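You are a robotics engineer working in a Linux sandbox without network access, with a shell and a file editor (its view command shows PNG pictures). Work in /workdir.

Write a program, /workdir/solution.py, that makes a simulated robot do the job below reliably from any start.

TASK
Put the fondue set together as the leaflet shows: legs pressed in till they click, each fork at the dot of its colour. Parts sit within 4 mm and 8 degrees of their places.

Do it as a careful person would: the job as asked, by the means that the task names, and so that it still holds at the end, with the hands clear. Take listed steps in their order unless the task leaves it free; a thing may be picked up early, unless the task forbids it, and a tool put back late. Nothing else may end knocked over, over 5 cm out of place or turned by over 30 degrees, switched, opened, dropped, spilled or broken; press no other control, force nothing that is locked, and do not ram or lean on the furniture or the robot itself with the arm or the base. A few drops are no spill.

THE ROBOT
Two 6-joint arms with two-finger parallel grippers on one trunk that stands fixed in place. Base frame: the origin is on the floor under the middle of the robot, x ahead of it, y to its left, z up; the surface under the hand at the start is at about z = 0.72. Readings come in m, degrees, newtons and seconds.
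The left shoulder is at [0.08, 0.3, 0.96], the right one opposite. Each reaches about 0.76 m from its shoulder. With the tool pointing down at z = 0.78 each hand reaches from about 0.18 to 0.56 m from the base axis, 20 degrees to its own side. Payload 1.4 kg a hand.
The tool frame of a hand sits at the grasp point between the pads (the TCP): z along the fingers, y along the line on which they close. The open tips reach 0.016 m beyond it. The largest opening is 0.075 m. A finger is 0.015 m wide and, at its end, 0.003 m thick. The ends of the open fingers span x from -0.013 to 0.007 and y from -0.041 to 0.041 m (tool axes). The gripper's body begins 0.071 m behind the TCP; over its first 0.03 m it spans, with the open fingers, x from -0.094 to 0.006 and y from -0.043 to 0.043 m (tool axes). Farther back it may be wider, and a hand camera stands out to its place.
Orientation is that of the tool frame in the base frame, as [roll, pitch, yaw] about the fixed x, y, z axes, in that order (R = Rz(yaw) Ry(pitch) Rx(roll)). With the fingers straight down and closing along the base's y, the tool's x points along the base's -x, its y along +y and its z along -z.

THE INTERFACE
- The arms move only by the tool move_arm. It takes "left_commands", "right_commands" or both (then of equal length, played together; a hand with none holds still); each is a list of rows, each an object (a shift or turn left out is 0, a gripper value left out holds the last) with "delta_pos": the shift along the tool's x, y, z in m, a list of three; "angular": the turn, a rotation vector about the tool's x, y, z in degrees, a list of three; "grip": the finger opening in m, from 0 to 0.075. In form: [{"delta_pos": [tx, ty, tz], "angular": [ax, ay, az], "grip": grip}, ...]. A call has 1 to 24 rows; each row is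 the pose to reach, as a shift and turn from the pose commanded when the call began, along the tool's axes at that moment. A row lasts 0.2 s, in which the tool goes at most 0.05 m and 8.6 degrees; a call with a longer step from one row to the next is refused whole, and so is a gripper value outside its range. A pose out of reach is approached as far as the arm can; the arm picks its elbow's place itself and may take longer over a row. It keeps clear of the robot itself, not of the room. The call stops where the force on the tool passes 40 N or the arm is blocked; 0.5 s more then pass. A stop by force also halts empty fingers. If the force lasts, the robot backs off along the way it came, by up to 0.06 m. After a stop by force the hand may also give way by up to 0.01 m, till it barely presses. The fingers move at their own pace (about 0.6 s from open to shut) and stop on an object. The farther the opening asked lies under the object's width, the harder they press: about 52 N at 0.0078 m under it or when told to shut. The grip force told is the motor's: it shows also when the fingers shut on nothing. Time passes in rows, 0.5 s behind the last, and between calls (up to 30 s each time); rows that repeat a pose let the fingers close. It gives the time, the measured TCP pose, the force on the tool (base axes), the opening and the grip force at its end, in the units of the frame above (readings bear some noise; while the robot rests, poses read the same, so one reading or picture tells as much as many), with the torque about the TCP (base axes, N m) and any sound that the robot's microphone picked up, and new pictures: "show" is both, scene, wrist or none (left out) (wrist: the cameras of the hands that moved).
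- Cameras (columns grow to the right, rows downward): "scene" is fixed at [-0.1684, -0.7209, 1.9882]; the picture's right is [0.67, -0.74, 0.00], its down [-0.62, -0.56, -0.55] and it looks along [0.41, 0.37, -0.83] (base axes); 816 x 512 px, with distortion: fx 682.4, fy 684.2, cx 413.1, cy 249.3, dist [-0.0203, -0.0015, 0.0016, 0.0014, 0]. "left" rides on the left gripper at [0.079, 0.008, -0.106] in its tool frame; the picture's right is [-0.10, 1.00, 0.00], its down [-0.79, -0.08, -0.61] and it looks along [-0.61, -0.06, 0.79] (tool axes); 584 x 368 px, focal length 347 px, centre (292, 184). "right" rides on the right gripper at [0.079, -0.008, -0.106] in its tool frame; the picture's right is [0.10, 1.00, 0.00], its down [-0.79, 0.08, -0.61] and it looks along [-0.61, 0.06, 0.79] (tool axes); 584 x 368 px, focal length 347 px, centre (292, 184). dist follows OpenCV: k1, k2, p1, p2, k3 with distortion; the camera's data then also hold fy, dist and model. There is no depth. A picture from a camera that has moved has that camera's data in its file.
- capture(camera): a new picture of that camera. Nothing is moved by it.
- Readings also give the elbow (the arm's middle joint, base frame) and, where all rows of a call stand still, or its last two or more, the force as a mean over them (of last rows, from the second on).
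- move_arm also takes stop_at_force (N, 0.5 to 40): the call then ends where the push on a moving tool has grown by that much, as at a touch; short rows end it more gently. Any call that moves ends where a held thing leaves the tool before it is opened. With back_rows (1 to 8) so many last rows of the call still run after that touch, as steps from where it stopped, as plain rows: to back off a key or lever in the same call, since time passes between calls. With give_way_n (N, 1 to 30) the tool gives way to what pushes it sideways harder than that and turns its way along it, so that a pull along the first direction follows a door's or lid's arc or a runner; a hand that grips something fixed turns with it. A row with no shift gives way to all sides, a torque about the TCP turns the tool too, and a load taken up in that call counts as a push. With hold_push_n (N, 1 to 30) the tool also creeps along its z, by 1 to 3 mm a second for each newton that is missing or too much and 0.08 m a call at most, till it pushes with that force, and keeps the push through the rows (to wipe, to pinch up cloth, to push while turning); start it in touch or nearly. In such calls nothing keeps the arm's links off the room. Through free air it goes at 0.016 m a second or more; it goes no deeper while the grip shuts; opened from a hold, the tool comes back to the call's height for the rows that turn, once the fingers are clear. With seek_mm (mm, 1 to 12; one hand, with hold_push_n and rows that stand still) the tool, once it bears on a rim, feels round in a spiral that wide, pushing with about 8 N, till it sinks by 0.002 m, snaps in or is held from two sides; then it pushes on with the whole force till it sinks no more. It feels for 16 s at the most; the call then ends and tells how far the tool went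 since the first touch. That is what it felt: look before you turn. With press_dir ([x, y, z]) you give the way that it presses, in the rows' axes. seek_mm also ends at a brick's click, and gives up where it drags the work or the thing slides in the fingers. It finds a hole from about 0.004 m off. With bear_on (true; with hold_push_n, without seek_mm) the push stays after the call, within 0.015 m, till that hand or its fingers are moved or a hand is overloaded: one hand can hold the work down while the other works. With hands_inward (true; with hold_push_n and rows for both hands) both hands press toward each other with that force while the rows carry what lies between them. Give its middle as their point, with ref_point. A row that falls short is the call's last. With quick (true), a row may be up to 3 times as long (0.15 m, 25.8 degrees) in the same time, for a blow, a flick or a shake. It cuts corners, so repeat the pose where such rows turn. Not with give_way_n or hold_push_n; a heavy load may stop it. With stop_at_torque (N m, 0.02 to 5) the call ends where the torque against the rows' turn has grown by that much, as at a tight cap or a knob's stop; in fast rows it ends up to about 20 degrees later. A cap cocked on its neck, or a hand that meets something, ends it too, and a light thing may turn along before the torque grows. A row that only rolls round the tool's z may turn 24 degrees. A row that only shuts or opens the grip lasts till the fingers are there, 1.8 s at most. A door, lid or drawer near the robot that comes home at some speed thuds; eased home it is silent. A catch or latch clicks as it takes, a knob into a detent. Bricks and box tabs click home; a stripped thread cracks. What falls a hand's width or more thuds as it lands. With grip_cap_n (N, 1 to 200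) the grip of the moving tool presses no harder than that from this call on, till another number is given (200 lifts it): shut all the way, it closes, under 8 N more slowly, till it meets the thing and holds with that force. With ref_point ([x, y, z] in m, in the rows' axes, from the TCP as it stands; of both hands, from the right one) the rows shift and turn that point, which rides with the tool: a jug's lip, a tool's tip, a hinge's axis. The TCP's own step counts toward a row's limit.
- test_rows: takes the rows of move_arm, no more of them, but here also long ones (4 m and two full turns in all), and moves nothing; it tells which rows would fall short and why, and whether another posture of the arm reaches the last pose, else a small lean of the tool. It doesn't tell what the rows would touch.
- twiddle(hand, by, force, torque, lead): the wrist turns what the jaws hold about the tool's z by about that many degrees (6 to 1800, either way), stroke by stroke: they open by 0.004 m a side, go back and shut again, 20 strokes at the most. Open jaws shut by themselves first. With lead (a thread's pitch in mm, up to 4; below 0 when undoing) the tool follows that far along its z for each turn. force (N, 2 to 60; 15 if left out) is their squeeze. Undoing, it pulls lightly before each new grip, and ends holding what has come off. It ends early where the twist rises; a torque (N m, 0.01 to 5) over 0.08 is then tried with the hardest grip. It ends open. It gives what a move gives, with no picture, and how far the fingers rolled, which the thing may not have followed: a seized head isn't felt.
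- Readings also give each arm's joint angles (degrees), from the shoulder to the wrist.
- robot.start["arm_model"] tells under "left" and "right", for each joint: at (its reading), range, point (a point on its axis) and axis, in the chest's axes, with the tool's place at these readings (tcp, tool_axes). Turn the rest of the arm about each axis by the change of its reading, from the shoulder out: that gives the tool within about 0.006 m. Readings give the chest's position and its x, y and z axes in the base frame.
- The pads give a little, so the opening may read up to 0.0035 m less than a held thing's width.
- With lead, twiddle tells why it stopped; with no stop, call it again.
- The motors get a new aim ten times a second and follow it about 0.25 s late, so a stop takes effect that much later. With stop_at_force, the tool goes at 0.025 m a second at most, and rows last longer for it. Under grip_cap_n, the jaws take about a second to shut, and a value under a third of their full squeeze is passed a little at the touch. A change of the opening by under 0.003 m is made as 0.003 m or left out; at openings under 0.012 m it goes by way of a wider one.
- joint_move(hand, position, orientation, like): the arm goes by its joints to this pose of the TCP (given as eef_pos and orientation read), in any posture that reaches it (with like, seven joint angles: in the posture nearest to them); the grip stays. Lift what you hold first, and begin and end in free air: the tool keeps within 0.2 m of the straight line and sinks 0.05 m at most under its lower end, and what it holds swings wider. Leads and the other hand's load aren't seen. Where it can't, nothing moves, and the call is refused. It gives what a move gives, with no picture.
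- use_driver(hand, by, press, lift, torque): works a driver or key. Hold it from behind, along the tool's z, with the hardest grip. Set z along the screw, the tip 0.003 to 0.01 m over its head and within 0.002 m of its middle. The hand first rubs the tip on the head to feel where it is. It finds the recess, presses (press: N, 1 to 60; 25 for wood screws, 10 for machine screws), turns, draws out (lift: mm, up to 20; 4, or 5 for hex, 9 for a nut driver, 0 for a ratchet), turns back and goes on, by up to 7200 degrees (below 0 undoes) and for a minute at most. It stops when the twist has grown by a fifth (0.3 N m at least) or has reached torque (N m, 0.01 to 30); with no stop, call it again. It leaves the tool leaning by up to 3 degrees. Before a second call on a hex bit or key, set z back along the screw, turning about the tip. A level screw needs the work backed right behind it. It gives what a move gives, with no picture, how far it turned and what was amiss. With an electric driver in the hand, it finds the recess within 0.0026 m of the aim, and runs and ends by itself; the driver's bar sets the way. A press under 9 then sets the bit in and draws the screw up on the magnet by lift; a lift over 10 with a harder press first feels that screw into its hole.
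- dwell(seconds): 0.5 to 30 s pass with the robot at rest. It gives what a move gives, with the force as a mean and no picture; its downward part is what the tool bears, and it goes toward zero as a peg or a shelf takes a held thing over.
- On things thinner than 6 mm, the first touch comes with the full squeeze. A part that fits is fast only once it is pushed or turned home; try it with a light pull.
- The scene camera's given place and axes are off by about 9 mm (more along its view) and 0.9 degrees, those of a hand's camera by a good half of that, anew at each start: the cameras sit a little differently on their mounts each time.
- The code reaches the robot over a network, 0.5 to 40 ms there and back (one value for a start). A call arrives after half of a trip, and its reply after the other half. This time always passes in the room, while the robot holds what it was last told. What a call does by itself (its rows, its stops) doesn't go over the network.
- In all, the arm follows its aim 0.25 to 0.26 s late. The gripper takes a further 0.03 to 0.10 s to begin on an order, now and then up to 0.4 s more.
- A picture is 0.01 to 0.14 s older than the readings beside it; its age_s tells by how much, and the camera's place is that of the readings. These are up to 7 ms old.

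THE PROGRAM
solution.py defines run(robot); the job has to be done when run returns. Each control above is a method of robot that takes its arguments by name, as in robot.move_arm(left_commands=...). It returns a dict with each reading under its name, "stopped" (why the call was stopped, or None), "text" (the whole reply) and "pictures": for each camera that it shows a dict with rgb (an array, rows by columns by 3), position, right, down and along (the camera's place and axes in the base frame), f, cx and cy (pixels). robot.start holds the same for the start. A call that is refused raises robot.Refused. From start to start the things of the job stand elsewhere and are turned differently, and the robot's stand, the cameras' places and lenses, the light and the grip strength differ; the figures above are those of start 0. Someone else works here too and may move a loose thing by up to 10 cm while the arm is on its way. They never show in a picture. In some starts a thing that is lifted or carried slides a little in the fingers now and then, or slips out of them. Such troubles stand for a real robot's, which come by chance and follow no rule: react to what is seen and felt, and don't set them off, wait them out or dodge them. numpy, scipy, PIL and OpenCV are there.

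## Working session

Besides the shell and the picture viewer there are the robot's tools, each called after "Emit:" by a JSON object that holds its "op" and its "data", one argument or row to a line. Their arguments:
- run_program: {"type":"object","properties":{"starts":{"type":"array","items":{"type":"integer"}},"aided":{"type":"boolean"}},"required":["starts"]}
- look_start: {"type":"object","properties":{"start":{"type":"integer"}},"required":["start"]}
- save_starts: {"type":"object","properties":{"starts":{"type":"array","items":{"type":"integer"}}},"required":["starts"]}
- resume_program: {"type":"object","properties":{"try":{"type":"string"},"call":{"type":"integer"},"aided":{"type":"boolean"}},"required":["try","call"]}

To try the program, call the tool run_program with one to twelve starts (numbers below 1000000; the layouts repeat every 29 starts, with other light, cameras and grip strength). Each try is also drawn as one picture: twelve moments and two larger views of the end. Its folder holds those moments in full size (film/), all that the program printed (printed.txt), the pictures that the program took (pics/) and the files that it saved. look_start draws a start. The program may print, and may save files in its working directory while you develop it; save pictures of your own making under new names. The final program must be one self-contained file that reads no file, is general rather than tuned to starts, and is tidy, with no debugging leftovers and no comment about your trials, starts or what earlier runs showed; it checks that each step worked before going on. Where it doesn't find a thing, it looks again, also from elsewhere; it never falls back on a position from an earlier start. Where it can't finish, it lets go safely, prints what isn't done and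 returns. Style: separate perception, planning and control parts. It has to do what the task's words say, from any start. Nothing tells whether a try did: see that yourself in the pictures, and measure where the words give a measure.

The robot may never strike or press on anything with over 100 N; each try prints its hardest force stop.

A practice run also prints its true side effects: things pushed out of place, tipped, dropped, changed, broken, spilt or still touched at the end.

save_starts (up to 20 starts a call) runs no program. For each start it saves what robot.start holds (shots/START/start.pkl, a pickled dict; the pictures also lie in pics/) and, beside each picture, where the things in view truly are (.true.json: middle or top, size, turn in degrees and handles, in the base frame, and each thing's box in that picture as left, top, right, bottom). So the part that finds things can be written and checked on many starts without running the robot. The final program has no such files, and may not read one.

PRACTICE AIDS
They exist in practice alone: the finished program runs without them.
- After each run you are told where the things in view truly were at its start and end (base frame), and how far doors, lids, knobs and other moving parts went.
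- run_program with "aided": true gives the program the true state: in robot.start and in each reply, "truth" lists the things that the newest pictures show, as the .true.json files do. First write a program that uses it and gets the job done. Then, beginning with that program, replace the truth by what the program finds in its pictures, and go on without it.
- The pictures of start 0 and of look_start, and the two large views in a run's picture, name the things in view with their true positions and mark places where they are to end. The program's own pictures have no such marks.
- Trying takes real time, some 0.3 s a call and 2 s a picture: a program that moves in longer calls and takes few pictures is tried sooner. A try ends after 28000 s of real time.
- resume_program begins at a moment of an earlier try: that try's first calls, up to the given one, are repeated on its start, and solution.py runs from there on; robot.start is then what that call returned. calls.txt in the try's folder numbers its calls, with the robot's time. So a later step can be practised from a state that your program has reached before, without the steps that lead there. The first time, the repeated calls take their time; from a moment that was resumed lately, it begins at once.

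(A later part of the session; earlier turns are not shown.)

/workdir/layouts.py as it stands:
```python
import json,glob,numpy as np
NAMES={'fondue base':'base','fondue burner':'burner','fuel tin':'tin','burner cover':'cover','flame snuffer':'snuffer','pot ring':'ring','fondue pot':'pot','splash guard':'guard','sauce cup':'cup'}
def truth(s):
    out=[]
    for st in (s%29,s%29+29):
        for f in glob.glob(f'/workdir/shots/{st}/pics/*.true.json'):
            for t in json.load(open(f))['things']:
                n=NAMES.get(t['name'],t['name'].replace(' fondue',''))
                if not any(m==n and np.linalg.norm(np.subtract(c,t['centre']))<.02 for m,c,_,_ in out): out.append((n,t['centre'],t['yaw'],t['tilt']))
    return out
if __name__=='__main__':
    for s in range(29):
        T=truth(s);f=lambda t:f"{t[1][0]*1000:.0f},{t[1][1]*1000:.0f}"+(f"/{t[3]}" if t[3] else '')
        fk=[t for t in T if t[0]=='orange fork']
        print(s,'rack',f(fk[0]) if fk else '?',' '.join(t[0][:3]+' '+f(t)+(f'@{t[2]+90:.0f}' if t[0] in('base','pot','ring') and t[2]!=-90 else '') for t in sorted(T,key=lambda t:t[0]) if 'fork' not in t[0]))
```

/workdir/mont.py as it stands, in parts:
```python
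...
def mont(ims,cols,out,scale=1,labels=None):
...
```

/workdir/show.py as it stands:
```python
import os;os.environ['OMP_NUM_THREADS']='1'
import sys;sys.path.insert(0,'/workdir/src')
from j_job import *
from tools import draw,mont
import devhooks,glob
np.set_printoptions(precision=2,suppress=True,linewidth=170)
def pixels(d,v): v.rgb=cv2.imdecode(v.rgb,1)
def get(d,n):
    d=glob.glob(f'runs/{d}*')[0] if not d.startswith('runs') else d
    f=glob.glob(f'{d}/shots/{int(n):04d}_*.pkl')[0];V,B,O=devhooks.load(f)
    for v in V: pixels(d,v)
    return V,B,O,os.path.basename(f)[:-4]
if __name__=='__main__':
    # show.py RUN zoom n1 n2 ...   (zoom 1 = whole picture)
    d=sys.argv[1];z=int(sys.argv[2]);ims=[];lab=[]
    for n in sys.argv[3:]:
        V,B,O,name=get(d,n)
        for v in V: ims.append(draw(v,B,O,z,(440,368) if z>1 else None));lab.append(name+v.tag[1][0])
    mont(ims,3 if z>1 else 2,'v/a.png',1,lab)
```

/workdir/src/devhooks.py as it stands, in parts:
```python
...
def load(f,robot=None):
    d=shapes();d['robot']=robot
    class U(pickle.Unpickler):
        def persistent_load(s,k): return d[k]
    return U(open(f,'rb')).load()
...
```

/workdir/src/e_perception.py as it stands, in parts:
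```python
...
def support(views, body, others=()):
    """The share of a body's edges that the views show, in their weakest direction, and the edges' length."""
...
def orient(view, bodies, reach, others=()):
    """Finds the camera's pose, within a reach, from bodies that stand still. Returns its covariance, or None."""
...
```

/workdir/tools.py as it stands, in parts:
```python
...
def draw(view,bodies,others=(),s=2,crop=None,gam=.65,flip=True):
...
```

```bash
cd /workdir && ls runs | tail -12 && python3 layouts.py | cut -c1-220 && cat sim.py && cat src/head.txt
```

```text
022_start38
022_start46
022_start54
023_start52
023_start53
023_start58
023_start75
024_start59
024_start77
024_start81
024_start82
024_start86
0 rack 255,-537 bas 385,-110 bur 510,-310 cov 420,-310 cup 262,135 cup 195,43/21 cup 415,185 gua 470,-430 pot 350,298@182 rin 292,-425 snu 330,-310 tin 197,-213/26
1 rack 255,-587 bas 385,-160 bur 592,-231/10 cov 590,-393/10 cup 234,63 cup 358,85 cup 709,285 cup 701,131 gua 470,-480 pot 372,233@157 rin 292,-475 snu 371,-639 tin 187,-345/15
2 rack 304,-535 bas 430,-106@1 bur 625,-116/14 cov 467,-306 cup 308,90 cup 409,97 cup 658,84 cup 697,272 gua 518,-426 pot 340,299@234 rin 341,-422@1 snu 361,-297 tin 276,-304
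3 rack 305,-537 bas 435,-110 bur 627,-200/15 cov 682,-43 cup 246,128/23 cup 391,115 cup 467,130 cup 686,150 gua 520,-430 pot 449,346@-89 rin 295,-430@4 snu 243,-205/33 tin 448,-316
4 rack 301,-536 bas 426,-108@1 bur 465,-416 cov 557,-334 cup 274,140 cup 363,113 cup 562,111 cup 707,-78 gua 584,-462 pot 423,298@204 rin 337,-424@1 snu 373,-308 tin 311,-308
5 rack 305,-537 bas 435,-110 bur 635,-302/12 cov 470,-310 cup 308,99 cup 383,182 cup 536,101 cup 628,36/18 gua 520,-430 pot 380,354@245 rin 342,-425 snu 242,-283/8 tin 309,-314
6 rack 260,-464 bas 385,-35@1 bur 583,-161/13 cov 422,-235 cup 338,189 cup 417,211 cup 667,-34 cup 232,182 gua 474,-354 pot 322,329@181 rin 296,-352@1 snu 283,-225 tin 191,-243/17
7 rack 255,-537 bas 385,-110 bur 665,-98 cov 420,-310 cup 304,105 cup 631,-12 cup 714,241 gua 470,-430 pot 247,293@266 rin 292,-425 snu 360,-586 tin 250,-310
8 rack 289,-541 bas 424,-115@-1 bur 617,-160/14 cov 457,-315 cup 276,102 cup 364,136 cup 700,122 cup 737,268 gua 505,-436 pot 370,251@179 rin 328,-429@-1 snu 367,-314 tin 287,-314
9 rack 256,-547 bas 387,-120 bur 512,-320 cov 422,-320 cup 239,101 cup 333,68 cup 627,-56 cup 578,119/21 gua 471,-440 pot 303,289@-42 rin 294,-435 snu 312,-323 tin 209,-199
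10 rack 305,-537 bas 435,-110 bur 646,-36 cov 470,-310 cup 305,115 cup 430,94 cup 461,302 cup 606,81 gua 520,-430 pot 313,286@263 rin 342,-425 snu 307,-319 tin 237,-268/16
11 rack 255,-587 bas 385,-160 bur 589,-271/11 cov 420,-360 cup 230,41 cup 352,101 cup 701,141 cup 435,84 gua 535,-427 pot 372,261@-10 rin 293,-475 snu 330,-360 tin 187,-222/15
12 rack 255,-537 bas 385,-110 bur 671,-88 cov 411,-307 cup 197,141/25 cup 339,95 cup 503,143 cup 722,88 gua 470,-430 pot 327,255@180 rin 293,-425 snu 192,-225/8 tin 250,-310
13 rack 255,-487 bas 385,-60 bur 576,-203/16 cov 420,-260 cup 298,153 cup 588,287/13 cup 631,-37 gua 470,-380 pot 339,354@227 rin 283,-387@175 snu 330,-260 tin 206,-217
14 rack 305,-537 bas 435,-110 bur 685,-73 cov 470,-310 cup 305,115 cup 391,115 cup 705,316 cup 651,159 gua 520,-430 pot 377,255@180 rin 342,-425 snu 263,-300 tin 246,-158/25
15 rack 255,-487 bas 385,-60 bur 547,-252 cov 575,-140/14 cup 228,133 cup 385,183 cup 676,236 cup 707,65 gua 519,-373 pot 352,358@17 rin 292,-375 tin 361,-262
16 rack 305,-587 bas 435,-160 bur 560,-360 cov 470,-360 cup 274,90 cup 421,45 cup 634,-221/14 cup 753,174 gua 520,-480 pot 433,309/8@22 rin 342,-475 snu 324,-367 tin 262,-363
17 rack 305,-537 bas 435,-110 bur 608,-306 cov 470,-310 cup 272,91 cup 365,105 cup 492,129 cup 667,-51 gua 520,-430 pot 403,296@217 rin 342,-425 snu 380,-310 tin 300,-310
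18 rack 292,-547 bas 431,-123@-1 bur 552,-326 cov 462,-324 cup 282,100 cup 394,80 cup 690,44 cup 711,-57 gua 509,-445 pot 352,287@201 rin 332,-436@-1 snu 324,-327 tin 238,-327/26
19 rack 343,-527 bas 475,-100 bur 714,-87 cov 509,-300 cup 315,102 cup 469,99 cup 561,100 cup 677,68/14 gua 558,-421 pot 419,265@180 rin 344,-414@264 snu 419,-300 tin 436,-587
20 rack 305,-537 bas 435,-110 bur 640,-299/11 cov 470,-310 cup 259,90 cup 445,151 cup 528,313 cup 712,161 gua 520,-430 pot 337,308@209 rin 319,-437@180 snu 380,-310 tin 245,-185/22
21 rack 303,-520 bas 430,-92 bur 588,-299 cov 466,-292 cup 276,122 cup 422,126 cup 664,-64 cup 731,209 gua 545,-427 pot 395,293@170 rin 339,-407 snu 238,-163/32 tin 296,-293
22 rack 257,-499 bas 378,-70@1 bur 507,-267 cov 417,-269 cup 334,164 cup 385,245 cup 663,68 cup 574,-48/16 gua 543,-394 pot 260,321@-88 rin 292,-387@1 snu 305,-258 tin 247,-273
23 rack 355,-537 bas 449,-95@-84 bur 681,-256/13 cov 520,-310 cup 339,265 cup 495,124 cup 779,167 cup 636,139 gua 570,-430 pot 497,322@266 rin 392,-425 snu 430,-310 tin 350,-310
24 rack 355,-487 bas 485,-60 bur 688,-282/11 cov 520,-260 cup 318,140 cup 401,155 cup 738,13 cup 654,135 gua 570,-380 pot 388,307@191 rin 392,-375 snu 430,-260 tin 293,-200/20
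25 rack 305,-537 bas 435,-110 bur 694,-40 cov 470,-310 cup 265,133 cup 363,127 cup 477,115 cup 717,266 gua 520,-430 pot 409,303@207 rin 342,-425 snu 380,-310 tin 298,-317
26 rack 304,-535 bas 434,-108 bur 652,-81 cov 469,-308 cup 304,117 cup 410,127 cup 693,206 cup 622,115/24 gua 519,-428 pot 397,299@-85 rin 353,-421@182 snu 379,-308 tin 244,-107/22
27 rack 255,-487 bas 385,-60 bur 551,-318 cov 420,-260 cup 235,151 cup 332,158 cup 602,8 cup 748,132 gua 544,-441 pot 292,343@35 rin 292,-375 snu 192,-372/8 tin 266,-267
28 rack 355,-487 bas 485,-60 bur 682,-214/13 cov 520,-260 cup 500,291 cup 480,167 cup 679,-87/18 cup 660,212 gua 570,-380 pot 346,329@90 rin 360,-399@269 snu 393,-262 tin 318,-255
import os;os.environ['OMP_NUM_THREADS']='1'
import sys,time;sys.path.insert(0,'/workdir/src')
from j_job import *
from layouts import truth
np.set_printoptions(precision=3,suppress=True,linewidth=170)
class Rob:
    def __init__(s):
        s.start={}
        for side in SIDES:
            out=-30*SIGN[side];T=pose(attitude(out,20),SHOULDER[side]+heading(out)*.3+UP*.07)
            s.start.update({side+'_eef_pos':T[:3,3],side+'_orientation':Rotation.from_matrix(T[:3,:3]).as_euler('xyz',degrees=True),side+'_finger_gap':.075})
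def world(s):
    j=Job(Rob());sc=j.scene;T=truth(s)
    o=[t for t in T if t[0]=='orange fork'][0][1];sc.rack=Body(RACK_SHAPE,pose(p=(o[0]+.09,o[1]-.003,MAT)),'rack')
    for n,c,yaw,tilt in T:
        if n=='base': sc.base=Body(BASE,pose(rot_z(yaw+90),(c[0],c[1],MAT)),'base')
        elif 'fork' not in n:
            k=KINDS[n];R=rot_z(yaw-90 if n=='pot' else yaw+90)
            if tilt: R=rot_y(tilt if c[0]>.4 else -tilt)@R
            m=k.shape.bounds.mean(0) if n!='ring' else [0,0,.006]
            sc.parts.append(Part(k,pose(R,np.array(c)-R@m)))
    for x,y in ((.45,.2),(.55,.2)):
        if len(sc.named('cup'))<4: sc.parts.append(Part(KINDS['cup'],pose(p=(x,y,MAT))))
    if not sc.named('snuffer'): sc.parts.append(Part(KINDS['snuffer'],pose(p=(.28,-.27,MAT))))
    H=sc.rack.pose@pose(p=HOLDERS_AT);sc.holders=[Body(HOLDER,H@T,'holder') for T in HOLDERS_IN_ROW]
    sc.parts+=[Part(KINDS['leg'],h.pose) for h in sc.holders]+[Part(KINDS['fork'],sc.rack.pose@T) for T in FORKS_IN_RACK]
    sc.leaflet=Body(LEAFLET,sc.rack.pose@pose(p=(.32,.16,TABLE-MAT)),'leaflet')
    return j
if __name__=='__main__':
  for s in map(int,sys.argv[1:]):
    j=world(s);sc=j.scene;t=time.time();out=[]
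    def fetch(plan):
        part,tr=plan()
        if not tr: raise Trouble('no way '+part.name)
        j.arms[tr.side].part=part;j.last=tr;return tr
    def set_down(arm,places): out.append(f'park {arm.part.name} {j.last.cost:.1f} {(places[0][:2,3]*1000).round()}');arm.part.pose=places[0];arm.part=None
    def deliver(arm,seat):
        if j.last.cost>2.2: out.append(f'{arm.part.name} {j.last.cost:.1f}')
        arm.part.pose,arm.part.seat=seat.pose,seat;arm.part=None
    def drag(arm,hold,goal): out.append(f'haul {((goal[:2,3]-sc.base.place[:2])*1000).round()}');sc.move_base(goal)
    def colours(seats):
        for seat,k in zip(seats,[2,4,1,5,0,3]): seat.wants=sc.named('fork')[k]
    j.fetch,j.set_down,j.deliver,j.drag_base,j.read_colours,j.check=fetch,set_down,deliver,drag,colours,lambda:setattr(j,'is_checked',True)
    import j_job;j_job.log=lambda *a:0
    try:
        for _ in range(40):
            if not j.step(): break
        else: out.append('LOOP')
    except Trouble as e: out.append(f'FAIL {e}')
    print(s,f'{time.time()-t:.0f}s',' | '.join(out),(j.dragged*1000).round(),flush=True)
"""Puts a fondue set together as its leaflet shows.

The hands' cameras fit models of the base and of each part to the edges in their pictures. A planner
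picks hand, grip and path for one part after another. One hand then puts the part in while the
other one watches, and each part is looked at again before the next step is begun.
"""
```

```bash
cd /workdir && for s in 59 77 81 82 86; do echo "--- $s"; ./lg 024_start$s "Trouble|haul|dragged|BASE|FOUND" 150; done
```

```text
--- 59
[243] Trouble the base is not where it was
[247] Trouble the base is not to be seen
[248] Trouble the base is not to be seen
[249] Trouble the base is not to be seen
--- 77
[80] Trouble the burner is not where it was
[87] FOUND burner 0.67 [717.0,-89.8,720.4] 1.17
[87] ==== haul [-60.0,0.0,0.0] right
[99] dragged [1.7,0.2,1.0] [7.8,0.3,0.0] 20.20
[102] BASE shifted [4.5,-0.5,-2.6]
[103] CHECKPOINT haul cpu 77 t 207
[123] Trouble the base is not where it was
[131] BASE moved [-2.2,-6.2,0.0]
[177] ==== haul [48.3,0.1,0.0] right
[189] dragged [-45.5,-1.3,-1.7] [-1.0,1.1,4.2] 20.70
[191] Trouble the right hand was stopped: stopped in row 6 (right hand): the force on the tool passed its limit at 45 N (the readings are from after t
[193] Trouble no clear way for the right arm
[195] Trouble no clear way for the right arm
[245] ==== haul [48.2,3.6,0.0] right
[258] dragged [-46.5,-4.0,-2.0] [-1.5,1.5,6.3] 20.70
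[260] Trouble the right hand was stopped: stopped in row 6 (right hand): the force on the tool passed its limit at 46 N (the readings are from after t
[276] BASE shifted [0.5,7.1,0.6]
[295] ==== haul [48.9,7.0,0.0] right
[305] dragged [-46.5,-8.1,-1.4] [-3.3,-1.0,8.2] 21.80
[307] Trouble the right hand was stopped: stopped in row 7 (right hand): the force on the tool passed its limit at 43 N (the readings are from after t
[345] ==== haul [49.5,8.2,0.0] right
[358] dragged [5.6,2.0,1.8] [-7.6,-1.5,8.3] 21.80
[361] BASE shifted [11.0,1.5,2.6]
[362] CHECKPOINT haul cpu 184 t 648
[400] Trouble a move was refused: 34 is not a number from 1 to 30
[401] Trouble there is no place to put the leg down
[402] Trouble there is no place to put the leg down
[403] Trouble there is no place to put the leg down
--- 81
[62] Trouble the burner cannot be put in as it sits in the fingers
[617] Trouble the base is not where it was
[627] BASE moved [-15.2,-14.2,0.0]
[627] Trouble there is no place to put the fork down
[628] Trouble there is no place to put the fork down
[629] Trouble there is no place to put the fork down
--- 82
[450] ==== haul [-20.0,-30.0,0.0] right
[463] dragged [10.5,3.6,0.7] [7.5,7.6,-5.4] 10.80
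[466] BASE shifted [-4.5,7.6,1.3]
[467] CHECKPOINT haul cpu 154 t 711
[478] Trouble the fingers did not close on the cup
[487] FOUND cup 0.76 [746.3,9.7,721.5] 1.04
[487] ==== haul [0.0,-30.0,0.0] right
[498] dragged [-1.2,4.5,0.0] [-2.1,11.0,-0.9] 11.00
[501] BASE shifted [-6.7,5.6,0.7]
[502] CHECKPOINT haul cpu 165 t 775
[514] Trouble the fingers did not close on the cup
[526] Trouble the left arm stopped on its way: out of reach
[538] Trouble the left arm stopped on its way: out of reach
[550] Trouble the left arm stopped on its way: out of reach
--- 86
[428] ==== haul [-40.0,30.0,0.0] right
[444] dragged [6.2,-2.4,0.3] [12.6,-5.6,-0.5] 11.10
[448] CHECKPOINT haul cpu 159 t 688
[461] Trouble the right hand was stopped: stopped in row 8 (right hand): the force on the tool passed its limit at 40 N (the readings are from after t
[472] FOUND cup 0.78 [676.6,-88.4,725.9] 17.18
[488] Trouble the fingers did not close on the cup
[499] FOUND cup 0.79 [671.1,-78.9,727.7] 20.87
[499] ==== haul [0.0,30.0,0.0] right
[503] Trouble the base is not where it was
[510] BASE moved [4.2,-1.2,0.0]
[510] ==== haul [-20.0,30.0,0.0] right
[522] dragged [2.6,-4.7,-0.7] [2.9,-11.1,4.3] 11.10
[526] CHECKPOINT haul cpu 188 t 816
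[540] Trouble the fingers did not close on the cup
[551] FOUND cup 0.73 [718.7,-60.4,720.3] 0.87
[572] Trouble the base is not where it was
[581] BASE moved [-3.3,0.7,0.0]
[622] ==== haul [44.6,-45.6,0.0] left
[635] dragged [-37.6,35.6,-10.9] [0.0,1.1,-0.1] 9.50
[637] Trouble the left hand was stopped: stopped in row 11 (left hand): the arm was blocked; the commanded pose is now the measured one
[711] Trouble the fork is not to be seen in the fingers
[712] Trouble there is no place to put the fork down
[713] Trouble there is no place to put the fork down
[714] Trouble there is no place to put the fork down
```

```bash
cd /workdir && ls runs/024_start*/shots | grep nobase; for r in 59 77 81 82 86; do ls runs/024_start$r/shots | grep nobase | tr '\n' ' '; echo; done; ./lg 024_start59 "." 170 | tail -32
```

```text
0242_nobase.pkl
0102_nobase.pkl
0123_nobase.pkl
0276_nobase.pkl
0361_nobase.pkl
0616_nobase.pkl
0466_nobase.pkl
0501_nobase.pkl
0503_nobase.pkl
0571_nobase.pkl
0242_nobase.pkl 
0102_nobase.pkl 0123_nobase.pkl 0276_nobase.pkl 0361_nobase.pkl 
0616_nobase.pkl 
0466_nobase.pkl 0501_nobase.pkl 
0503_nobase.pkl 0571_nobase.pkl 
[187] inspect snuffer 0.74 moved [-1.9,0.2,0.6] tilt 3.23
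[189] inspect snuffer 0.70 moved [-0.1,0.4,0.9] tilt 4.07
[190] at grip [0.7,-0.1,0.1] [0.5,-2.4,1.4]
[191] gap 14.40 14.60 50.60 [-1.2,3.5,1.8]
[193] measure 1 0.70 slid [-0.3,0.0,0.5] [-0.9,-0.5,-0.5]
[204] measure 2 0.63 slid [0.9,0.4,-0.7] [-0.1,-1.0,-0.1]
[204] hover [2.8,0.7,15.7] tilt 1.49 yaw -0.34
[208] settled [-0.6,-0.1,6.9] tilt 0.11 [1.1,0.3,-1.1]
[210] measure 2 0.69 slid [0.8,-0.3,-1.2] [0.3,-1.0,0.2]
[210] hover [-0.4,-0.3,7.3] tilt 0.89 yaw 0.03
[211] settled [-0.2,0.1,6.9] tilt 0.00 [0.1,-0.5,0.2]
[212] pecked [0.3,-2.5,0.1] tilt 0.89 [0.3,1.5,4.3]
[214] measure 2 0.76 slid [0.3,-0.2,-0.7] [0.7,-0.2,0.4]
[214] down [0.2,-1.1,1.9] tilt 0.99
[219] PLACED snuffer 0.67 [-2.5,-0.7,1.3] tilt 0.53 yaw -140.00
[220] CHECKPOINT snuffer cpu 93 t 382
[220] ==== leg left 0.31 from [533.1,162.1,729.0] lean 40.00 grip [-5.3,0.0,60.5] open 31.40
[225] inspect leg 0.70 moved [0.0,-1.4,-0.3] tilt 0.25
[228] inspect leg 0.82 moved [-0.6,-0.1,0.5] tilt 0.12
[229] at grip [-0.6,-0.7,-0.3] [-1.0,1.2,0.2]
[230] gap 10.90 11.40 51.00 [-1.0,1.3,2.6]
[232] measure 1 0.82 slid [-0.1,-0.2,-0.5] [-0.0,-0.7,0.0]
[237] measure 2 0.75 slid [-0.5,-0.1,0.4] [-0.0,0.8,-0.1]
[237] hover [-0.1,0.6,30.4] tilt 0.40 yaw 0.19
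[241] settled [-0.0,-0.8,17.3] tilt 0.16 [1.3,-2.0,0.5]
[243] Trouble the base is not where it was
[244] CHECKPOINT trouble cpu 102 t 424
[247] Trouble the base is not to be seen
[248] CHECKPOINT trouble cpu 111 t 447
[248] Trouble the base is not to be seen
[249] CHECKPOINT trouble cpu 118 t 454
[249] Trouble the base is not to be seen
```

```bash
cd /workdir && cat src/a_geometry.py | sed -n 1,330p
```

```text
import re
from contextlib import suppress
from copy import copy
from dataclasses import dataclass, field
from functools import cached_property
from itertools import combinations, permutations, product

import cv2
import numpy as np
from scipy.optimize import linear_sum_assignment
from scipy.sparse.csgraph import dijkstra
from scipy.spatial import ConvexHull
from scipy.spatial.transform import Rotation

# =============================================================================
# Geometry: poses are 4x4 matrices, lengths are in metres, angles in degrees
# =============================================================================

from devhooks import log, shot, checkpoint  # dev
MM = 0.001
UP = np.array([0.0, 0.0, 1.0])


def turn(vector):
    """Rotation matrix of a rotation vector given in degrees."""
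    return cv2.Rodrigues(np.radians(np.asarray(vector, float)))[0]


def turn_of(R):
    """Rotation vector, in degrees, of a rotation matrix."""
    return Rotation.from_matrix(R).as_rotvec(degrees=True)


def _rotation(angle, i, j):
    R = np.tile(np.eye(3), np.shape(angle) + (1, 1))
    R[..., i, i] = R[..., j, j] = np.cos(np.radians(angle))
    R[..., j, i] = np.sin(np.radians(angle))
    R[..., i, j] = -R[..., j, i]
    return R


def rot_x(angle):
    return _rotation(angle, 1, 2)


def rot_y(angle):
    return _rotation(angle, 2, 0)


def rot_z(angle):
    return _rotation(angle, 0, 1)


def pose(R=np.eye(3), p=(0, 0, 0)):
    T = np.zeros(np.broadcast_shapes(np.shape(R)[:-2], np.shape(p)[:-1]) + (4, 4))
    T[..., :3, :3], T[..., :3, 3], T[..., 3, 3] = R, p, 1
    return T


def inverse(T):
    return np.linalg.inv(T)


def apply(T, points):
    """Points carried by a pose, or by each of a stack of poses."""
    return np.asarray(points) @ np.swapaxes(T[..., :3, :3], -1, -2) + (T[:3, 3] if T.ndim == 2 else T[:, None, :3, 3])


def shifted(T, shift):
    return pose(T[..., :3, :3], T[..., :3, 3] + shift)


def raised(T, height):
    return shifted(T, UP * height)


def nudged(T, step):
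    """T after a step: a shift and a turn (radians) about its origin, both in world axes."""
    return pose(cv2.Rodrigues(np.asarray(step[3:], float))[0] @ T[:3, :3], T[:3, 3] + step[:3])


def step_between(A, B):
    """The step that nudges A to B."""
    return np.r_[B[:3, 3] - A[:3, 3], np.radians(turn_of(B[:3, :3] @ A[:3, :3].T))]


def between(A, B, share):
    return nudged(A, step_between(A, B) * share)


def apart(A, B):
    """The distance and the angle between two poses."""
    step = step_between(A, B)
    return norm(step[:3]), np.degrees(norm(step[3:]))


def norm(v, axis=None):
    return np.linalg.norm(v, axis=axis)


def unit(v):
    return v / np.maximum(np.linalg.norm(v, axis=-1, keepdims=True), 1e-12)


def wrap(angle, period=360.0):
    return (angle + period / 2) % period - period / 2


def bearing(v):
    return np.degrees(np.arctan2(v[..., 1], v[..., 0]))


def heading(angle):
    return rot_z(angle)[..., 0]


def yaw_of(T):
    return bearing(T[:3, 0])


def tilt_of(T):
    return np.degrees(np.arccos(np.clip(T[2, 2], -1, 1)))


def align(a, b):
    """The least rotation that takes direction a to direction b."""
    a, b = unit(np.asarray(a, float)), unit(np.asarray(b, float))
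    axis = np.cross(a, b)
    if norm(axis) < 1e-9:
        return np.eye(3) if a @ b > 0 else turn(180 * unit(np.cross(a, [0.3, 0.5, 0.8])))
    return turn(unit(axis) * np.degrees(np.arctan2(norm(axis), a @ b)))


def lattice(reach, step, axes=np.eye(3)):
    """Shifts on a grid that reaches so far along each of the axes."""
    ticks = [np.arange(-np.floor(r / s + 1e-6), np.floor(r / s + 1e-6) + 1) * s
             for r, s in zip(np.broadcast_to(reach, 3), np.broadcast_to(step, 3))]
    return np.stack(np.meshgrid(*ticks, indexing="ij"), -1).reshape(-1, 3) @ np.transpose(axes)


class Body:
    """Something with a shape and a pose."""

    def __init__(self, shape, T, name=""):
        self.shape, self.pose, self.name = shape, T, name

    def at(self, T):
        return Body(self.shape, T, self.name)

    @property
    def place(self):
        return self.pose[:3, 3]

    @property
    def middle(self):
        return apply(self.pose, self.shape.bounds.mean(0))

    @property
    def skin(self):
        return apply(self.pose, self.shape.skin)


class Shape:
    """A rigid body made of tubes and convex blocks, with the edges that a camera can see on it.

    The builder methods take millimetres; everything else is in metres.
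    """

    def __init__(self):
        self.tubes, self.blocks, self.walls = [], [], []
        self.points, self.tangents = np.zeros((0, 3)), np.zeros((0, 3))
        self.spacing = np.zeros(0)

    def _edge(self, points, tangents, length):
        self.points = np.vstack([self.points, points])
        self.tangents = np.vstack([self.tangents, tangents])
        self.spacing = np.r_[self.spacing, np.full(len(points), length / len(points))]
        return self

    def circle(self, z, r, at=(0, 0), frame=np.eye(4), arc=(0, 360)):
        span = np.radians(arc[1] - arc[0])
        count = 8 * int(np.clip(round(span * r / 18), 2, 12))
        a = np.radians(arc[0]) + span * (np.arange(count) + 0.5) / count
        points = np.c_[at[0] + r * np.cos(a), at[1] + r * np.sin(a), np.full(count, z)] * MM
        tangents = np.c_[-np.sin(a), np.cos(a), 0 * a]
        return self._edge(apply(frame, points), tangents @ frame[:3, :3].T, span * r * MM)

    def line(self, *corners, frame=np.eye(4)):
        corners = apply(frame, np.array(corners, float) * MM)
        for a, b in zip(corners, corners[1:]):
            count = 4 * int(np.clip(round(norm(b - a) / 0.012), 1, 10))
            along = (np.arange(count)[:, None] + 0.5) / count
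            self._edge(a + (b - a) * along, np.tile(unit(b - a), (count, 1)), norm(b - a))
        return self

    def tube(self, z, r, hole=0, at=(0, 0), frame=np.eye(4), edges="TtBw"):
        """A cone or cylinder over the heights z. Edges: T/B outer top/bottom, t/b inner, w wall."""
        r, hole = np.broadcast_to(r, 2), np.broadcast_to(hole, 2)
        for letter, height, radius in zip("BTbt", [*z, *z], [*r, *hole]):
            if letter in edges and radius > 0:
                self.circle(height, radius, at, frame)
        centred = frame @ pose(p=(at[0] * MM, at[1] * MM, 0))
        self.tubes.append((inverse(centred), np.r_[z, r, hole] * MM))
        if "w" in edges:
            self.walls.append((centred, np.r_[z, r] * MM))
        return self

    def block(self, corners, frame=np.eye(4)):
        corners = apply(frame, np.array(corners, float) * MM)
        planes = np.unique(ConvexHull(corners).equations.round(7), axis=0)
        self.blocks.append((planes, corners))
        return self

    def box(self, x, y, z, frame=np.eye(4), edges=True):
        corners = list(product(x, y, z))
        if edges:
            for i, bit in product(range(8), (1, 2, 4)):
                if not i & bit:
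                    self.line(corners[i], corners[i | bit], frame=frame)
        return self.block(corners, frame)

    def joined(self, shape, frame):
        """Adds another shape at a pose."""
        self.tubes += [(back @ inverse(frame), sizes) for back, sizes in shape.tubes]
        self.walls += [(frame @ centred, sizes) for centred, sizes in shape.walls]
        self.points = np.vstack([self.points, apply(frame, shape.points)])
        self.tangents = np.vstack([self.tangents, shape.tangents @ frame[:3, :3].T])
        self.spacing = np.r_[self.spacing, shape.spacing]
        for _, corners in shape.blocks:
            self.block(corners / MM, frame)
        return self

    @cached_property
    def skin(self):
        """Points all over the outside of the body."""
        points = []
        for frame, (z0, z1, r0, r1, _, _) in self.tubes:
            for share in np.linspace(0, 1, 2 + int((z1 - z0) / 0.012)):
                r = r0 + (r1 - r0) * share
                a = np.linspace(0, 2 * np.pi, 4 + int(r / 0.0015), endpoint=False)
                ring = np.c_[r * np.cos(a), r * np.sin(a), 0 * a + z0 + (z1 - z0) * share]
                points.append(apply(inverse(frame), ring))
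        for _, corners in self.blocks:
            points += [np.linspace(a, b, 2 + int(norm(b - a) / 0.015)) for a, b in combinations(corners, 2)]
        return np.unique(np.vstack(points).round(5), axis=0)

    @cached_property
    def bounds(self):
        return np.array([self.skin.min(0) - MM, self.skin.max(0) + MM])

    @cached_property
    def radius(self):
        """The radius of a ball round the body's middle that holds it."""
        return norm(self.skin - self.bounds.mean(0), axis=1).max() + MM

    def outline(self, eye):
        """Edge points, their tangents and spacing, with the walls' outlines as seen from the eye."""
        points, tangents, spacing = [self.points], [self.tangents], [self.spacing]
        for frame, (z0, z1, r0, r1) in self.walls:
            e = (eye - frame[:3, 3]) @ frame[:3, :3]
            cosine = (r0 + (r1 - r0) * (e[2] - z0) / (z1 - z0)) / max(np.hypot(e[0], e[1]), 1e-6)
            if abs(cosine) > 0.97:
                continue
            count = int(np.clip((z1 - z0) / 0.002, 3, 30))
            along = (np.arange(count)[:, None] + 0.5) / count
            for side in (1, -1):
                out = heading(bearing(e) + side * np.degrees(np.arccos(cosine)))
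                a, b = apply(frame, [out * r0 + UP * z0, out * r1 + UP * z1])
                points.append(a + (b - a) * along)
                tangents.append(np.tile(unit(b - a), (count, 1)))
                spacing.append(np.full(count, (z1 - z0) / count))
        return np.vstack(points), np.vstack(tangents), np.concatenate(spacing)

    def hides(self, eye, points, grow=-0.3 * MM):
        """Which points lie behind this body, grown by a margin, as seen from the eye."""
        hidden = np.zeros(len(points), bool)
        for frame, (z0, z1, r0, r1, h0, h1) in self.tubes:
            p = apply(frame, points)
            d = apply(frame, eye) - p
            dz = np.where(np.abs(d[:, 2]) < 1e-9, 1e-9, d[:, 2])
            ta, tb = (z0 - grow - p[:, 2]) / dz, (z1 + grow - p[:, 2]) / dz
            t0, t1 = np.maximum(np.minimum(ta, tb), 0), np.minimum(np.maximum(ta, tb), 1)
            slope = (r1 - r0) / (z1 - z0)
            r, dr = r0 + grow + slope * (p[:, 2] - z0), slope * dz
            a = d[:, 0] ** 2 + d[:, 1] ** 2 - dr ** 2
            b = p[:, 0] * d[:, 0] + p[:, 1] * d[:, 1] - r * dr
            t = np.array([t0, t1, np.clip(-b / np.where(np.abs(a) < 1e-12, 1e-12, a), t0, t1)])
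            radial = np.hypot(p[:, 0] + t * d[:, 0], p[:, 1] + t * d[:, 1])
            hit = (t0 < t1) & (radial < r + t * dr).any(0)
            if h0 or h1:
                hit &= (radial > h0 - grow + (h1 - h0) * (p[:, 2] + t * dz - z0) / (z1 - z0)).any(0)
            hidden |= hit
        for planes, _ in self.blocks:
            outside = points @ planes[:, :3].T + planes[:, 3] - grow
            rate = (eye - points) @ planes[:, :3].T
            t = -outside / np.where(np.abs(rate) < 1e-12, 1e-12, rate)
            enter = np.where(rate <= -1e-12, t, 0).max(1, initial=0)
            leave = np.where(rate > -1e-12, t, 1).min(1, initial=1)
            hidden |= enter < leave
        return hidden

    def distance(self, points):
        """Distance from each point to the body, below zero inside it."""
        best = np.full(len(points), np.inf)
        for frame, (z0, z1, r0, r1, h0, h1) in self.tubes:
            p = apply(frame, points)
            share = np.clip((p[:, 2] - z0) / (z1 - z0), 0, 1)
            radial = np.hypot(p[:, 0], p[:, 1])
            across = radial - r0 - (r1 - r0) * share
            if h0 or h1:
                across = np.maximum(across, h0 + (h1 - h0) * share - radial)
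            along = np.maximum(z0 - p[:, 2], p[:, 2] - z1)
            outside = np.hypot(np.maximum(across, 0), np.maximum(along, 0))
            best = np.minimum(best, outside + np.minimum(np.maximum(across, along), 0))
        for planes, _ in self.blocks:
            outside = points @ planes[:, :3].T + planes[:, 3]
            worst = outside.max(1)
            if len(planes) == 6:
                worst = np.where(worst > 0, norm(np.maximum(outside, 0), axis=1), worst)
            best = np.minimum(best, worst)
        return best
```

```bash
cd /workdir && cat > d7.py <<'E'
from show import *
ims=[];lab=[]
for r,n in (('59',242),('77',102),('77',123),('77',276),('77',361),('81',616),('82',466),('82',501),('86',503),('86',571)):
    f=glob.glob(f'runs/024_start{r}/shots/{n:04d}_nobase.pkl')[0];V,B,O=devhooks.load(f);v=V[0];pixels(0,v)
    E=v.pose;out=[]
    for name,bodies,reach in (('all6',B,.006),('base6',B[:1],.006),('all25',B,.025),('base25',B[:1],.025)):
        v.pose=E;c=orient(v,bodies,reach,O)
        out.append(f"{name}:{'-' if c is None else str(((v.place-E[:3,3])*1000).round(1))+' %.2f'%support([v],B[0],O)[0]}")
    v.pose=E;print(r,n,v.tag,len(B),'len',round(support([v],B[0],O)[1]),' | '.join(out))
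    if n in (242,123,503,571): ims.append(draw(v,B,O,1,None));lab.append(f'{r} {n}')
mont(ims,2,'v/a.png',1,lab)
E
python3 d7.py
```

```text
59 242 (242, 'left') 5 len 259 all6:- | base6:[ 0.1 -0.1 -0.4] 0.66 | all25:- | base25:[ 0.2 -0.1 -0.4] 0.66
77 102 (102, 'right') 1 len 854 all6:- | base6:- | all25:[-6.9  5.9  4.6] 0.45 | base25:[-6.9  5.9  4.6] 0.45
77 123 (123, 'right') 1 len 833 all6:- | base6:- | all25:- | base25:-
77 276 (276, 'right') 3 len 980 all6:- | base6:- | all25:[  2.7 -16.6  -0.5] 0.80 | base25:[  2.4 -16.7  -0.7] 0.80
77 361 (361, 'right') 5 len 601 all6:- | base6:- | all25:[-11.2  -3.3  -3.5] 0.66 | base25:[-11.5  -3.3  -3.2] 0.69
81 616 (616, 'left') 12 len 350 all6:- | base6:- | all25:- | base25:-
82 466 (466, 'right') 11 len 746 all6:- | base6:- | all25:[-5.   6.  -0.1] 0.66 | base25:[-5.5  4.8 -1. ] 0.69
82 501 (501, 'right') 11 len 621 all6:- | base6:- | all25:[-4.2  8.6 -0.9] 0.67 | base25:[-4.5  8.3 -1. ] 0.69
86 503 (503, 'right') 11 len 484 all6:- | base6:[-3.  -0.7 -1.2] 0.62 | all25:- | base25:[-9.3  6.4 -5. ] 0.65
86 571 (571, 'right') 11 len 600 all6:- | base6:- | all25:- | base25:-
```

View /workdir/v/a.png

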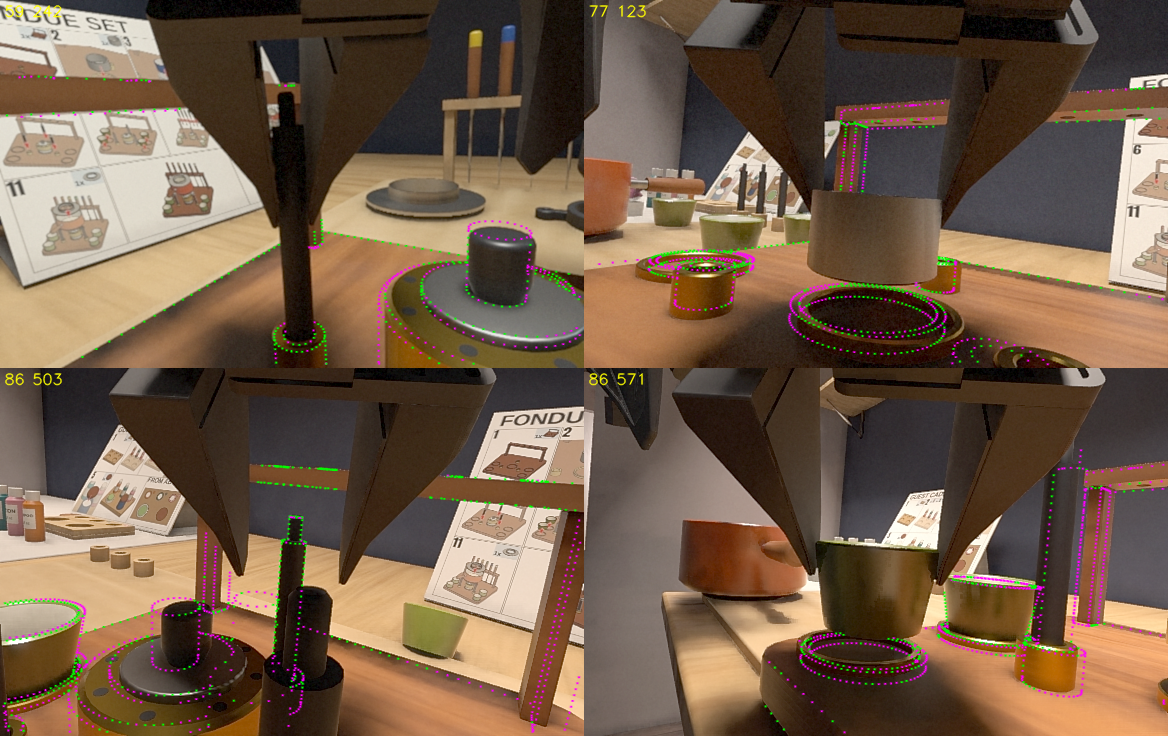

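```bash
cd /workdir && ./rw 024_start77 90 101; echo; ./rw 024_start77 182 191; echo; ./rw 024_start77 350 360; echo; ./rw 024_start82 456 465; ./lg 023_start58 check | head -5; python3 sim.py 3 19 24 28
```

```text
90 {}[(r,17)]None [0.4993,-0.1104,0.804] [0.9,-0.4,0.1] 0.0399
92 {}[(r,4)]None [0.5084,-0.1034,0.7897] [-2.4,-0.3,1.2] 0.0399
93 {}[(r,4)]None [0.5204,-0.0965,0.7735] [-1.9,-1.2,1.1] 0.0399
94 {}[(r,1)]None [0.5223,-0.0961,0.7744] [-4.4,-0.1,3.9] 0.0207
95 {}[(r,5)]None [0.5167,-0.0964,0.776] [6.0,2.2,-6.0] 0.0206
96 {}[(r,7)]None [0.5014,-0.0969,0.7758] [4.8,-0.1,-0.2] 0.0202
97 {}[(r,5)]None [0.4878,-0.0947,0.7755] [4.8,0.2,-1.0] 0.0202
98 {}[(r,5)]None [0.4764,-0.0944,0.7759] [6.9,-0.6,-0.4] 0.0202
99 {}[(r,5)]None [0.4636,-0.0952,0.7755] [7.8,0.3,0.0] 0.0202
100 {}[(r,1)]None [0.4648,-0.0968,0.7754] [0.5,-0.6,-0.2] 0.0401 out of reach, approached as far as the arm can: row 1 (row 1
101 {}[(r,6)]None [0.4276,-0.107,0.7999] [0.9,0.9,-2.0] 0.0401

183 {}[(r,4)]None [0.4519,-0.1015,0.7888] [-1.4,-0.3,1.0] 0.0399
184 {}[(r,4)]None [0.4635,-0.0962,0.7738] [-1.6,-1.0,2.0] 0.0399
185 {}[(r,1)]None [0.465,-0.0966,0.7743] [-1.8,-0.5,0.3] 0.0399
186 {}[(r,1)]None [0.4644,-0.0973,0.7732] [0.8,0.3,0.8] 0.0399
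187 {}[(r,1)]None [0.4648,-0.0974,0.7728] [-0.3,0.5,-0.3] 0.0211
188 {}[(r,5)]None [0.4669,-0.0992,0.7709] [-12.5,-5.3,16.2] 0.0207
189 {}[(r,7)]stoppedinrow6(righthand):theforceonthetoolpassedits [0.468,-0.0986,0.7701] [-1.0,1.1,4.2] 0.0207
190 {}[(r,1)]None [0.4695,-0.0973,0.7704] [-1.3,0.5,2.7] 0.0398
191 {}[(r,6)]None [0.4478,-0.107,0.8011] [2.1,1.5,-1.4] 0.0398

350 {}[(r,8)]None [0.4726,-0.107,0.8085] [-2.6,-0.8,0.8] 0.0401
352 {}[(r,4)]None [0.4719,-0.1028,0.7884] [0.5,-0.4,2.1] 0.0401
353 {}[(r,4)]None [0.4705,-0.097,0.7672] [-1.2,-1.7,0.7] 0.0401
354 {}[(r,1)]None [0.4702,-0.0965,0.7673] [-0.8,-0.8,1.0] 0.0218
355 {}[(r,5)]None [0.4727,-0.0988,0.7668] [-8.8,-1.2,1.0] 0.0219
356 {}[(r,7)]None [0.4753,-0.0996,0.7672] [-3.9,1.9,5.0] 0.0228
357 {}[(r,10)]None [0.4865,-0.0974,0.767] [-10.0,-1.7,8.2] 0.0228
358 {}[(r,10)]None [0.5255,-0.0867,0.7693] [-7.6,-1.5,8.3] 0.0218
359 {}[(r,1)]None [0.5336,-0.0842,0.7693] [-9.3,-2.2,2.1] 0.0405
360 {}[(r,6)]None [0.5544,-0.0782,0.8025] [-4.5,-0.9,-5.6] 0.0393

456 {}[(r,4)]None [0.423,-0.1227,0.8417] [-2.8,-1.4,-0.3] 0.0398
458 {}[(r,4)]None [0.4277,-0.1213,0.8215] [0.4,0.2,0.9] 0.0398
459 {}[(r,4)]None [0.4309,-0.1195,0.802] [-0.8,-0.8,0.9] 0.0398
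460 {}[(r,1)]None [0.4307,-0.1186,0.8013] [-1.3,-1.3,0.9] 0.0108
461 {}[(r,5)]None [0.4312,-0.1218,0.8018] [3.0,4.5,0.3] 0.0108
462 {}[(r,7)]None [0.4292,-0.1268,0.8016] [5.1,9.1,-3.9] 0.0108
463 {}[(r,8)]None [0.4211,-0.1451,0.8019] [7.5,7.6,-5.4] 0.0108
464 {}[(r,1)]None [0.3941,-0.1671,0.8025] [2.3,0.6,-0.2] 0.0396
465 {}[(r,6)]None [0.3917,-0.1675,0.8434] [1.5,1.1,-1.2] 0.0396
[1183] check fork 0.86 [0.2,0.9,0.6] 0.28
[1183] check fork 0.86 [-0.7,0.8,0.8] 0.20
[1183] check fork 0.90 [0.3,0.1,0.7] 0.13
[1183] check fork 0.81 [1.0,0.1,0.4] 1.90
[1183] check fork 0.90 [0.5,-0.3,0.7] 0.29
3 33s haul [-20.   0.] | cover 2.7 | snuffer 2.4 [-20.   0.   0.]
19 24s haul [-60.   0.] | haul [55.  0.] | park pot 0.5 [468. 184.] [-5.  0.  0.]
24 26s haul [-20. -30.] | cup 6.9 | haul [17. 26.] [-3. -4.  0.]
28 34s haul [-80.  60.] | haul [ 76. -57.] [-4.  3.  0.]
```

```bash
cd /workdir && ./lg 024_start82 "." 170 | tail -32; ./rw 024_start82 468 478 left; ./rw 024_start82 503 526 left
```

```text
[487] FOUND cup 0.76 [746.3,9.7,721.5] 1.04
[487] ==== haul [0.0,-30.0,0.0] right
[498] dragged [-1.2,4.5,0.0] [-2.1,11.0,-0.9] 11.00
[501] BASE shifted [-6.7,5.6,0.7]
[502] CHECKPOINT haul cpu 165 t 775
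[502] ==== cup left 7.85 from [746.3,9.7,721.5] lean 59.50 grip [-22.7,0.0,40.8] open 73.00
[506] inspect cup 0.70 moved [-2.0,0.2,0.3] tilt 0.42
[508] inspect cup 0.78 moved [0.7,-1.4,-0.3] tilt 0.59
[511] at grip [4.1,-1.9,11.2] [-1.1,0.7,-2.1]
[512] gap 0.00 53.00 36.70 [-3.7,2.1,-1.6]
[514] Trouble the fingers did not close on the cup
[515] CHECKPOINT trouble cpu 168 t 799
[524]   finding 0.00 [745.0,8.5,721.5] 0.59
[524]   finding 0.00 [759.9,10.0,720.0] 0.00
[524]   finding 0.00 [339.6,-3.2,746.6] 0.00
[524]   finding 0.00 None None
[524]   finding 0.00 None None
[526] Trouble the left arm stopped on its way: out of reach
[527] CHECKPOINT trouble cpu 170 t 815
[536]   finding 0.00 [745.0,8.5,721.5] 0.59
[536]   finding 0.00 [759.9,10.0,720.0] 0.00
[536]   finding 0.00 [339.6,-3.2,746.6] 0.00
[536]   finding 0.00 None None
[536]   finding 0.00 None None
[538] Trouble the left arm stopped on its way: out of reach
[539] CHECKPOINT trouble cpu 171 t 831
[548]   finding 0.00 [745.0,8.5,721.5] 0.59
[548]   finding 0.00 [759.9,10.0,720.0] 0.00
[548]   finding 0.00 [339.6,-3.2,746.6] 0.00
[548]   finding 0.00 None None
[548]   finding 0.00 None None
[550] Trouble the left arm stopped on its way: out of reach
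468 {}[(r,13)]None [0.3273,0.4538,1.0323] [1.7,0.2,-0.5] 0.0655
469 {}[(l,1)]None [0.327,0.4535,1.0321] [0.9,1.3,1.3] 0.0725
470 {}[(l,23)]None [0.7011,0.0429,0.7921] [-5.3,1.3,2.1] 0.0725
472 {}[(l,1)]None [0.7034,0.0442,0.7911] [-6.1,1.9,1.5] 0.0725
473 {}[(l,7)]None [0.7153,0.0363,0.7778] [-5.5,2.2,0.1] 0.0725
475 {}[(l,8)]None [0.7169,0.0316,0.7728] [-3.6,1.7,2.0] 0.0725
476 {}[(l,1)]None [0.7164,0.0323,0.7702] [2.0,-0.3,-0.2] 0.0
477 {}[(l,1)]None [0.7137,0.033,0.765] [3.4,-0.5,-1.4] 0.0727
478 {}[(l,11)]None [0.6991,0.0443,0.7961] [5.1,-2.4,0.0] 0.0727
503 {}[(r,13)]None [0.3278,0.453,1.0329] [0.3,0.2,-0.3] 0.0727
504 {}[(l,1)]None [0.3278,0.453,1.0329] [0.5,-0.4,0.1] 0.0727
505 {}[(l,24)]None [0.7233,0.0221,0.7911] [-3.0,1.6,1.9] 0.0727
507 {}[(l,4)]None [0.7236,0.0201,0.778] [-2.0,0.7,0.8] 0.0727
509 {}[(l,7)]None [0.7198,0.0211,0.7642] [-1.0,0.5,-0.2] 0.0727
510 {}[(l,6)]None [0.719,0.0216,0.7631] [0.1,0.3,-1.2] 0.0727
511 {}[(l,4)]None [0.7283,0.0176,0.7809] [-1.1,0.7,-2.1] 0.0727
512 {}[(l,1)]None [0.7242,0.018,0.775] [-3.7,2.1,-1.6] 0.0
513 {}[(l,1)]None [0.7283,0.0159,0.7827] [-2.0,0.5,-0.6] 0.0732
514 {}[(l,5)]None [0.726,0.021,0.7942] [4.5,-0.8,0.9] 0.0732
515 econds:0.5}[]None [0.726,0.021,0.7942] [4.2,-2.7,0.9] 0.0732
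516 {}[(l,9)]None [0.6911,0.0665,0.816] [-3.1,1.4,-2.5] 0.0732 out of reach, approached as far as the arm can: row 5 (row 5
517 {}[(l,7)]None [0.6867,0.0665,0.8325] [1.4,-0.9,-0.5] 0.0732 out of reach, approached as far as the arm can: row 2 (row 2
518 {}[(l,8)]None [0.6797,0.0703,0.8472] [2.7,-0.2,-0.2] 0.0732 out of reach, approached as far as the arm can: row 2 (row 2
519 {}[(l,8)]None [0.6512,0.0479,0.8829] [1.1,-0.6,-1.0] 0.0732 out of reach, approached as far as the arm can: row 3 (row 3
520 {}[(l,7)]None [0.6191,0.0244,0.899] [0.6,-0.7,0.5] 0.0732 out of reach, approached as far as the arm can: row 3 (row 3
521 {}[(l,9)]None [0.6153,0.0323,0.9075] [1.6,-0.6,0.6] 0.0732 out of reach, approached as far as the arm can: row 3 (row 3
522 {}[(l,8)]None [0.6248,0.0548,0.8997] [3.4,-1.1,2.5] 0.0732 out of reach, approached as far as the arm can: row 3 (row 3
523 {}[(l,5)]None [0.6227,0.109,0.8816] [3.0,-0.9,2.1] 0.0732 out of reach, approached as far as the arm can: row 4 (row 4
524 {}[(l,9)]None [0.625,0.1102,0.8776] [1.9,0.0,1.4] 0.0732 out of reach, approached as far as the arm can: row 3 (row 3
525 {}[(l,20)]None [0.626,0.1682,0.9106] [3.8,0.0,2.9] 0.0732 out of reach, approached as far as the arm can: row 4 (row 4
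526 {}[(l,17)]None [0.6209,0.198,0.9283] [4.2,-0.9,3.3] 0.0732 out of reach, approached as far as the arm can: row 3 (row 3
```

```bash
cd /workdir && ls runs/024_start82/shots | tail -12; python3 show.py 024_start82 1 472 475 508 511
```

```text
0444_measure.pkl
0449_placed.pkl
0466_nobase.pkl
0471_inspect.pkl
0474_inspect.pkl
0487_search.pkl
0501_nobase.pkl
0506_inspect.pkl
0508_inspect.pkl
0524_search.pkl
0536_search.pkl
0548_search.pklTraceback (most recent call last):
  File "/workdir/show.py", line 17, in <module>
    V,B,O,name=get(d,n)
               ~~~^^^^^
  File "/workdir/show.py", line 10, in get
    f=glob.glob(f'{d}/shots/{int(n):04d}_*.pkl')[0];V,B,O=devhooks.load(f)
      ~~~~~~~~~~~~~~~~~~~~~~~~~~~~~~~~~~~~~~~~~~^^^
IndexError: list index out of range
```

```bash
cd /workdir && grep -E "^(511|516|519|523|526) " runs/024_start82/raw.txt | sed 's/right_[a-z_]*: [^;]*;//g' | cut -c1-700; python3 show.py 024_start82 1 471 474 506 508
```

```text
511 move_arm {} [('l', 4)] None | t: 793.7 ; left_eef_pos: [0.7283, 0.0176, 0.7809] ; left_force: [-1.1, 0.7, -2.1] ; left_finger_gap: 0.0727 ; left_grip_force: 0.1 ;    right_grip_force: 0.0
516 move_arm {} [('l', 9)] None | t: 800.4 ; left_eef_pos: [0.6911, 0.0665, 0.816] ; left_force: [-3.1, 1.4, -2.5] ; left_finger_gap: 0.0732 ; left_grip_force: 0.2 ; left hand out of reach, approached as far as the arm can: row 5 (row 5: joint 3 at its end (1 is at the shoulder); short by 0.027 m and 4.0 degrees) ;    right_grip_force: 0.2
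519 move_arm {} [('l', 8)] None | t: 803.9 ; left_eef_pos: [0.6512, 0.0479, 0.8829] ; left_force: [1.1, -0.6, -1.0] ; left_finger_gap: 0.0732 ; left_grip_force: 0.1 ; left hand out of reach, approached as far as the arm can: row 3 (row 3: joint 3 at its end (1 is at the shoulder); short by 0.011 m and 1.0 degrees) ;    right_grip_force: 0.1
523 move_arm {} [('l', 5)] None | t: 809.1 ; left_eef_pos: [0.6227, 0.109, 0.8816] ; left_force: [3.0, -0.9, 2.1] ; left_finger_gap: 0.0732 ; left_grip_force: 0.1 ; left hand out of reach, approached as far as the arm can: row 4 (row 4: joint 3 at its end (1 is at the shoulder); short by 0.009 m and 2.0 degrees) ;    right_grip_force: 0.1
526 move_arm {} [('l', 17)] None | t: 813.7 ; left_eef_pos: [0.6209, 0.198, 0.9283] ; left_force: [4.2, -0.9, 3.3] ; left_finger_gap: 0.0732 ; left_grip_force: 0.1 ; left hand out of reach, approached as far as the arm can: row 3 (row 3: joint 3 at its end (1 is at the shoulder); short by 0.034 m and 4.0 degrees) ;    right_grip_force: 0.1
```

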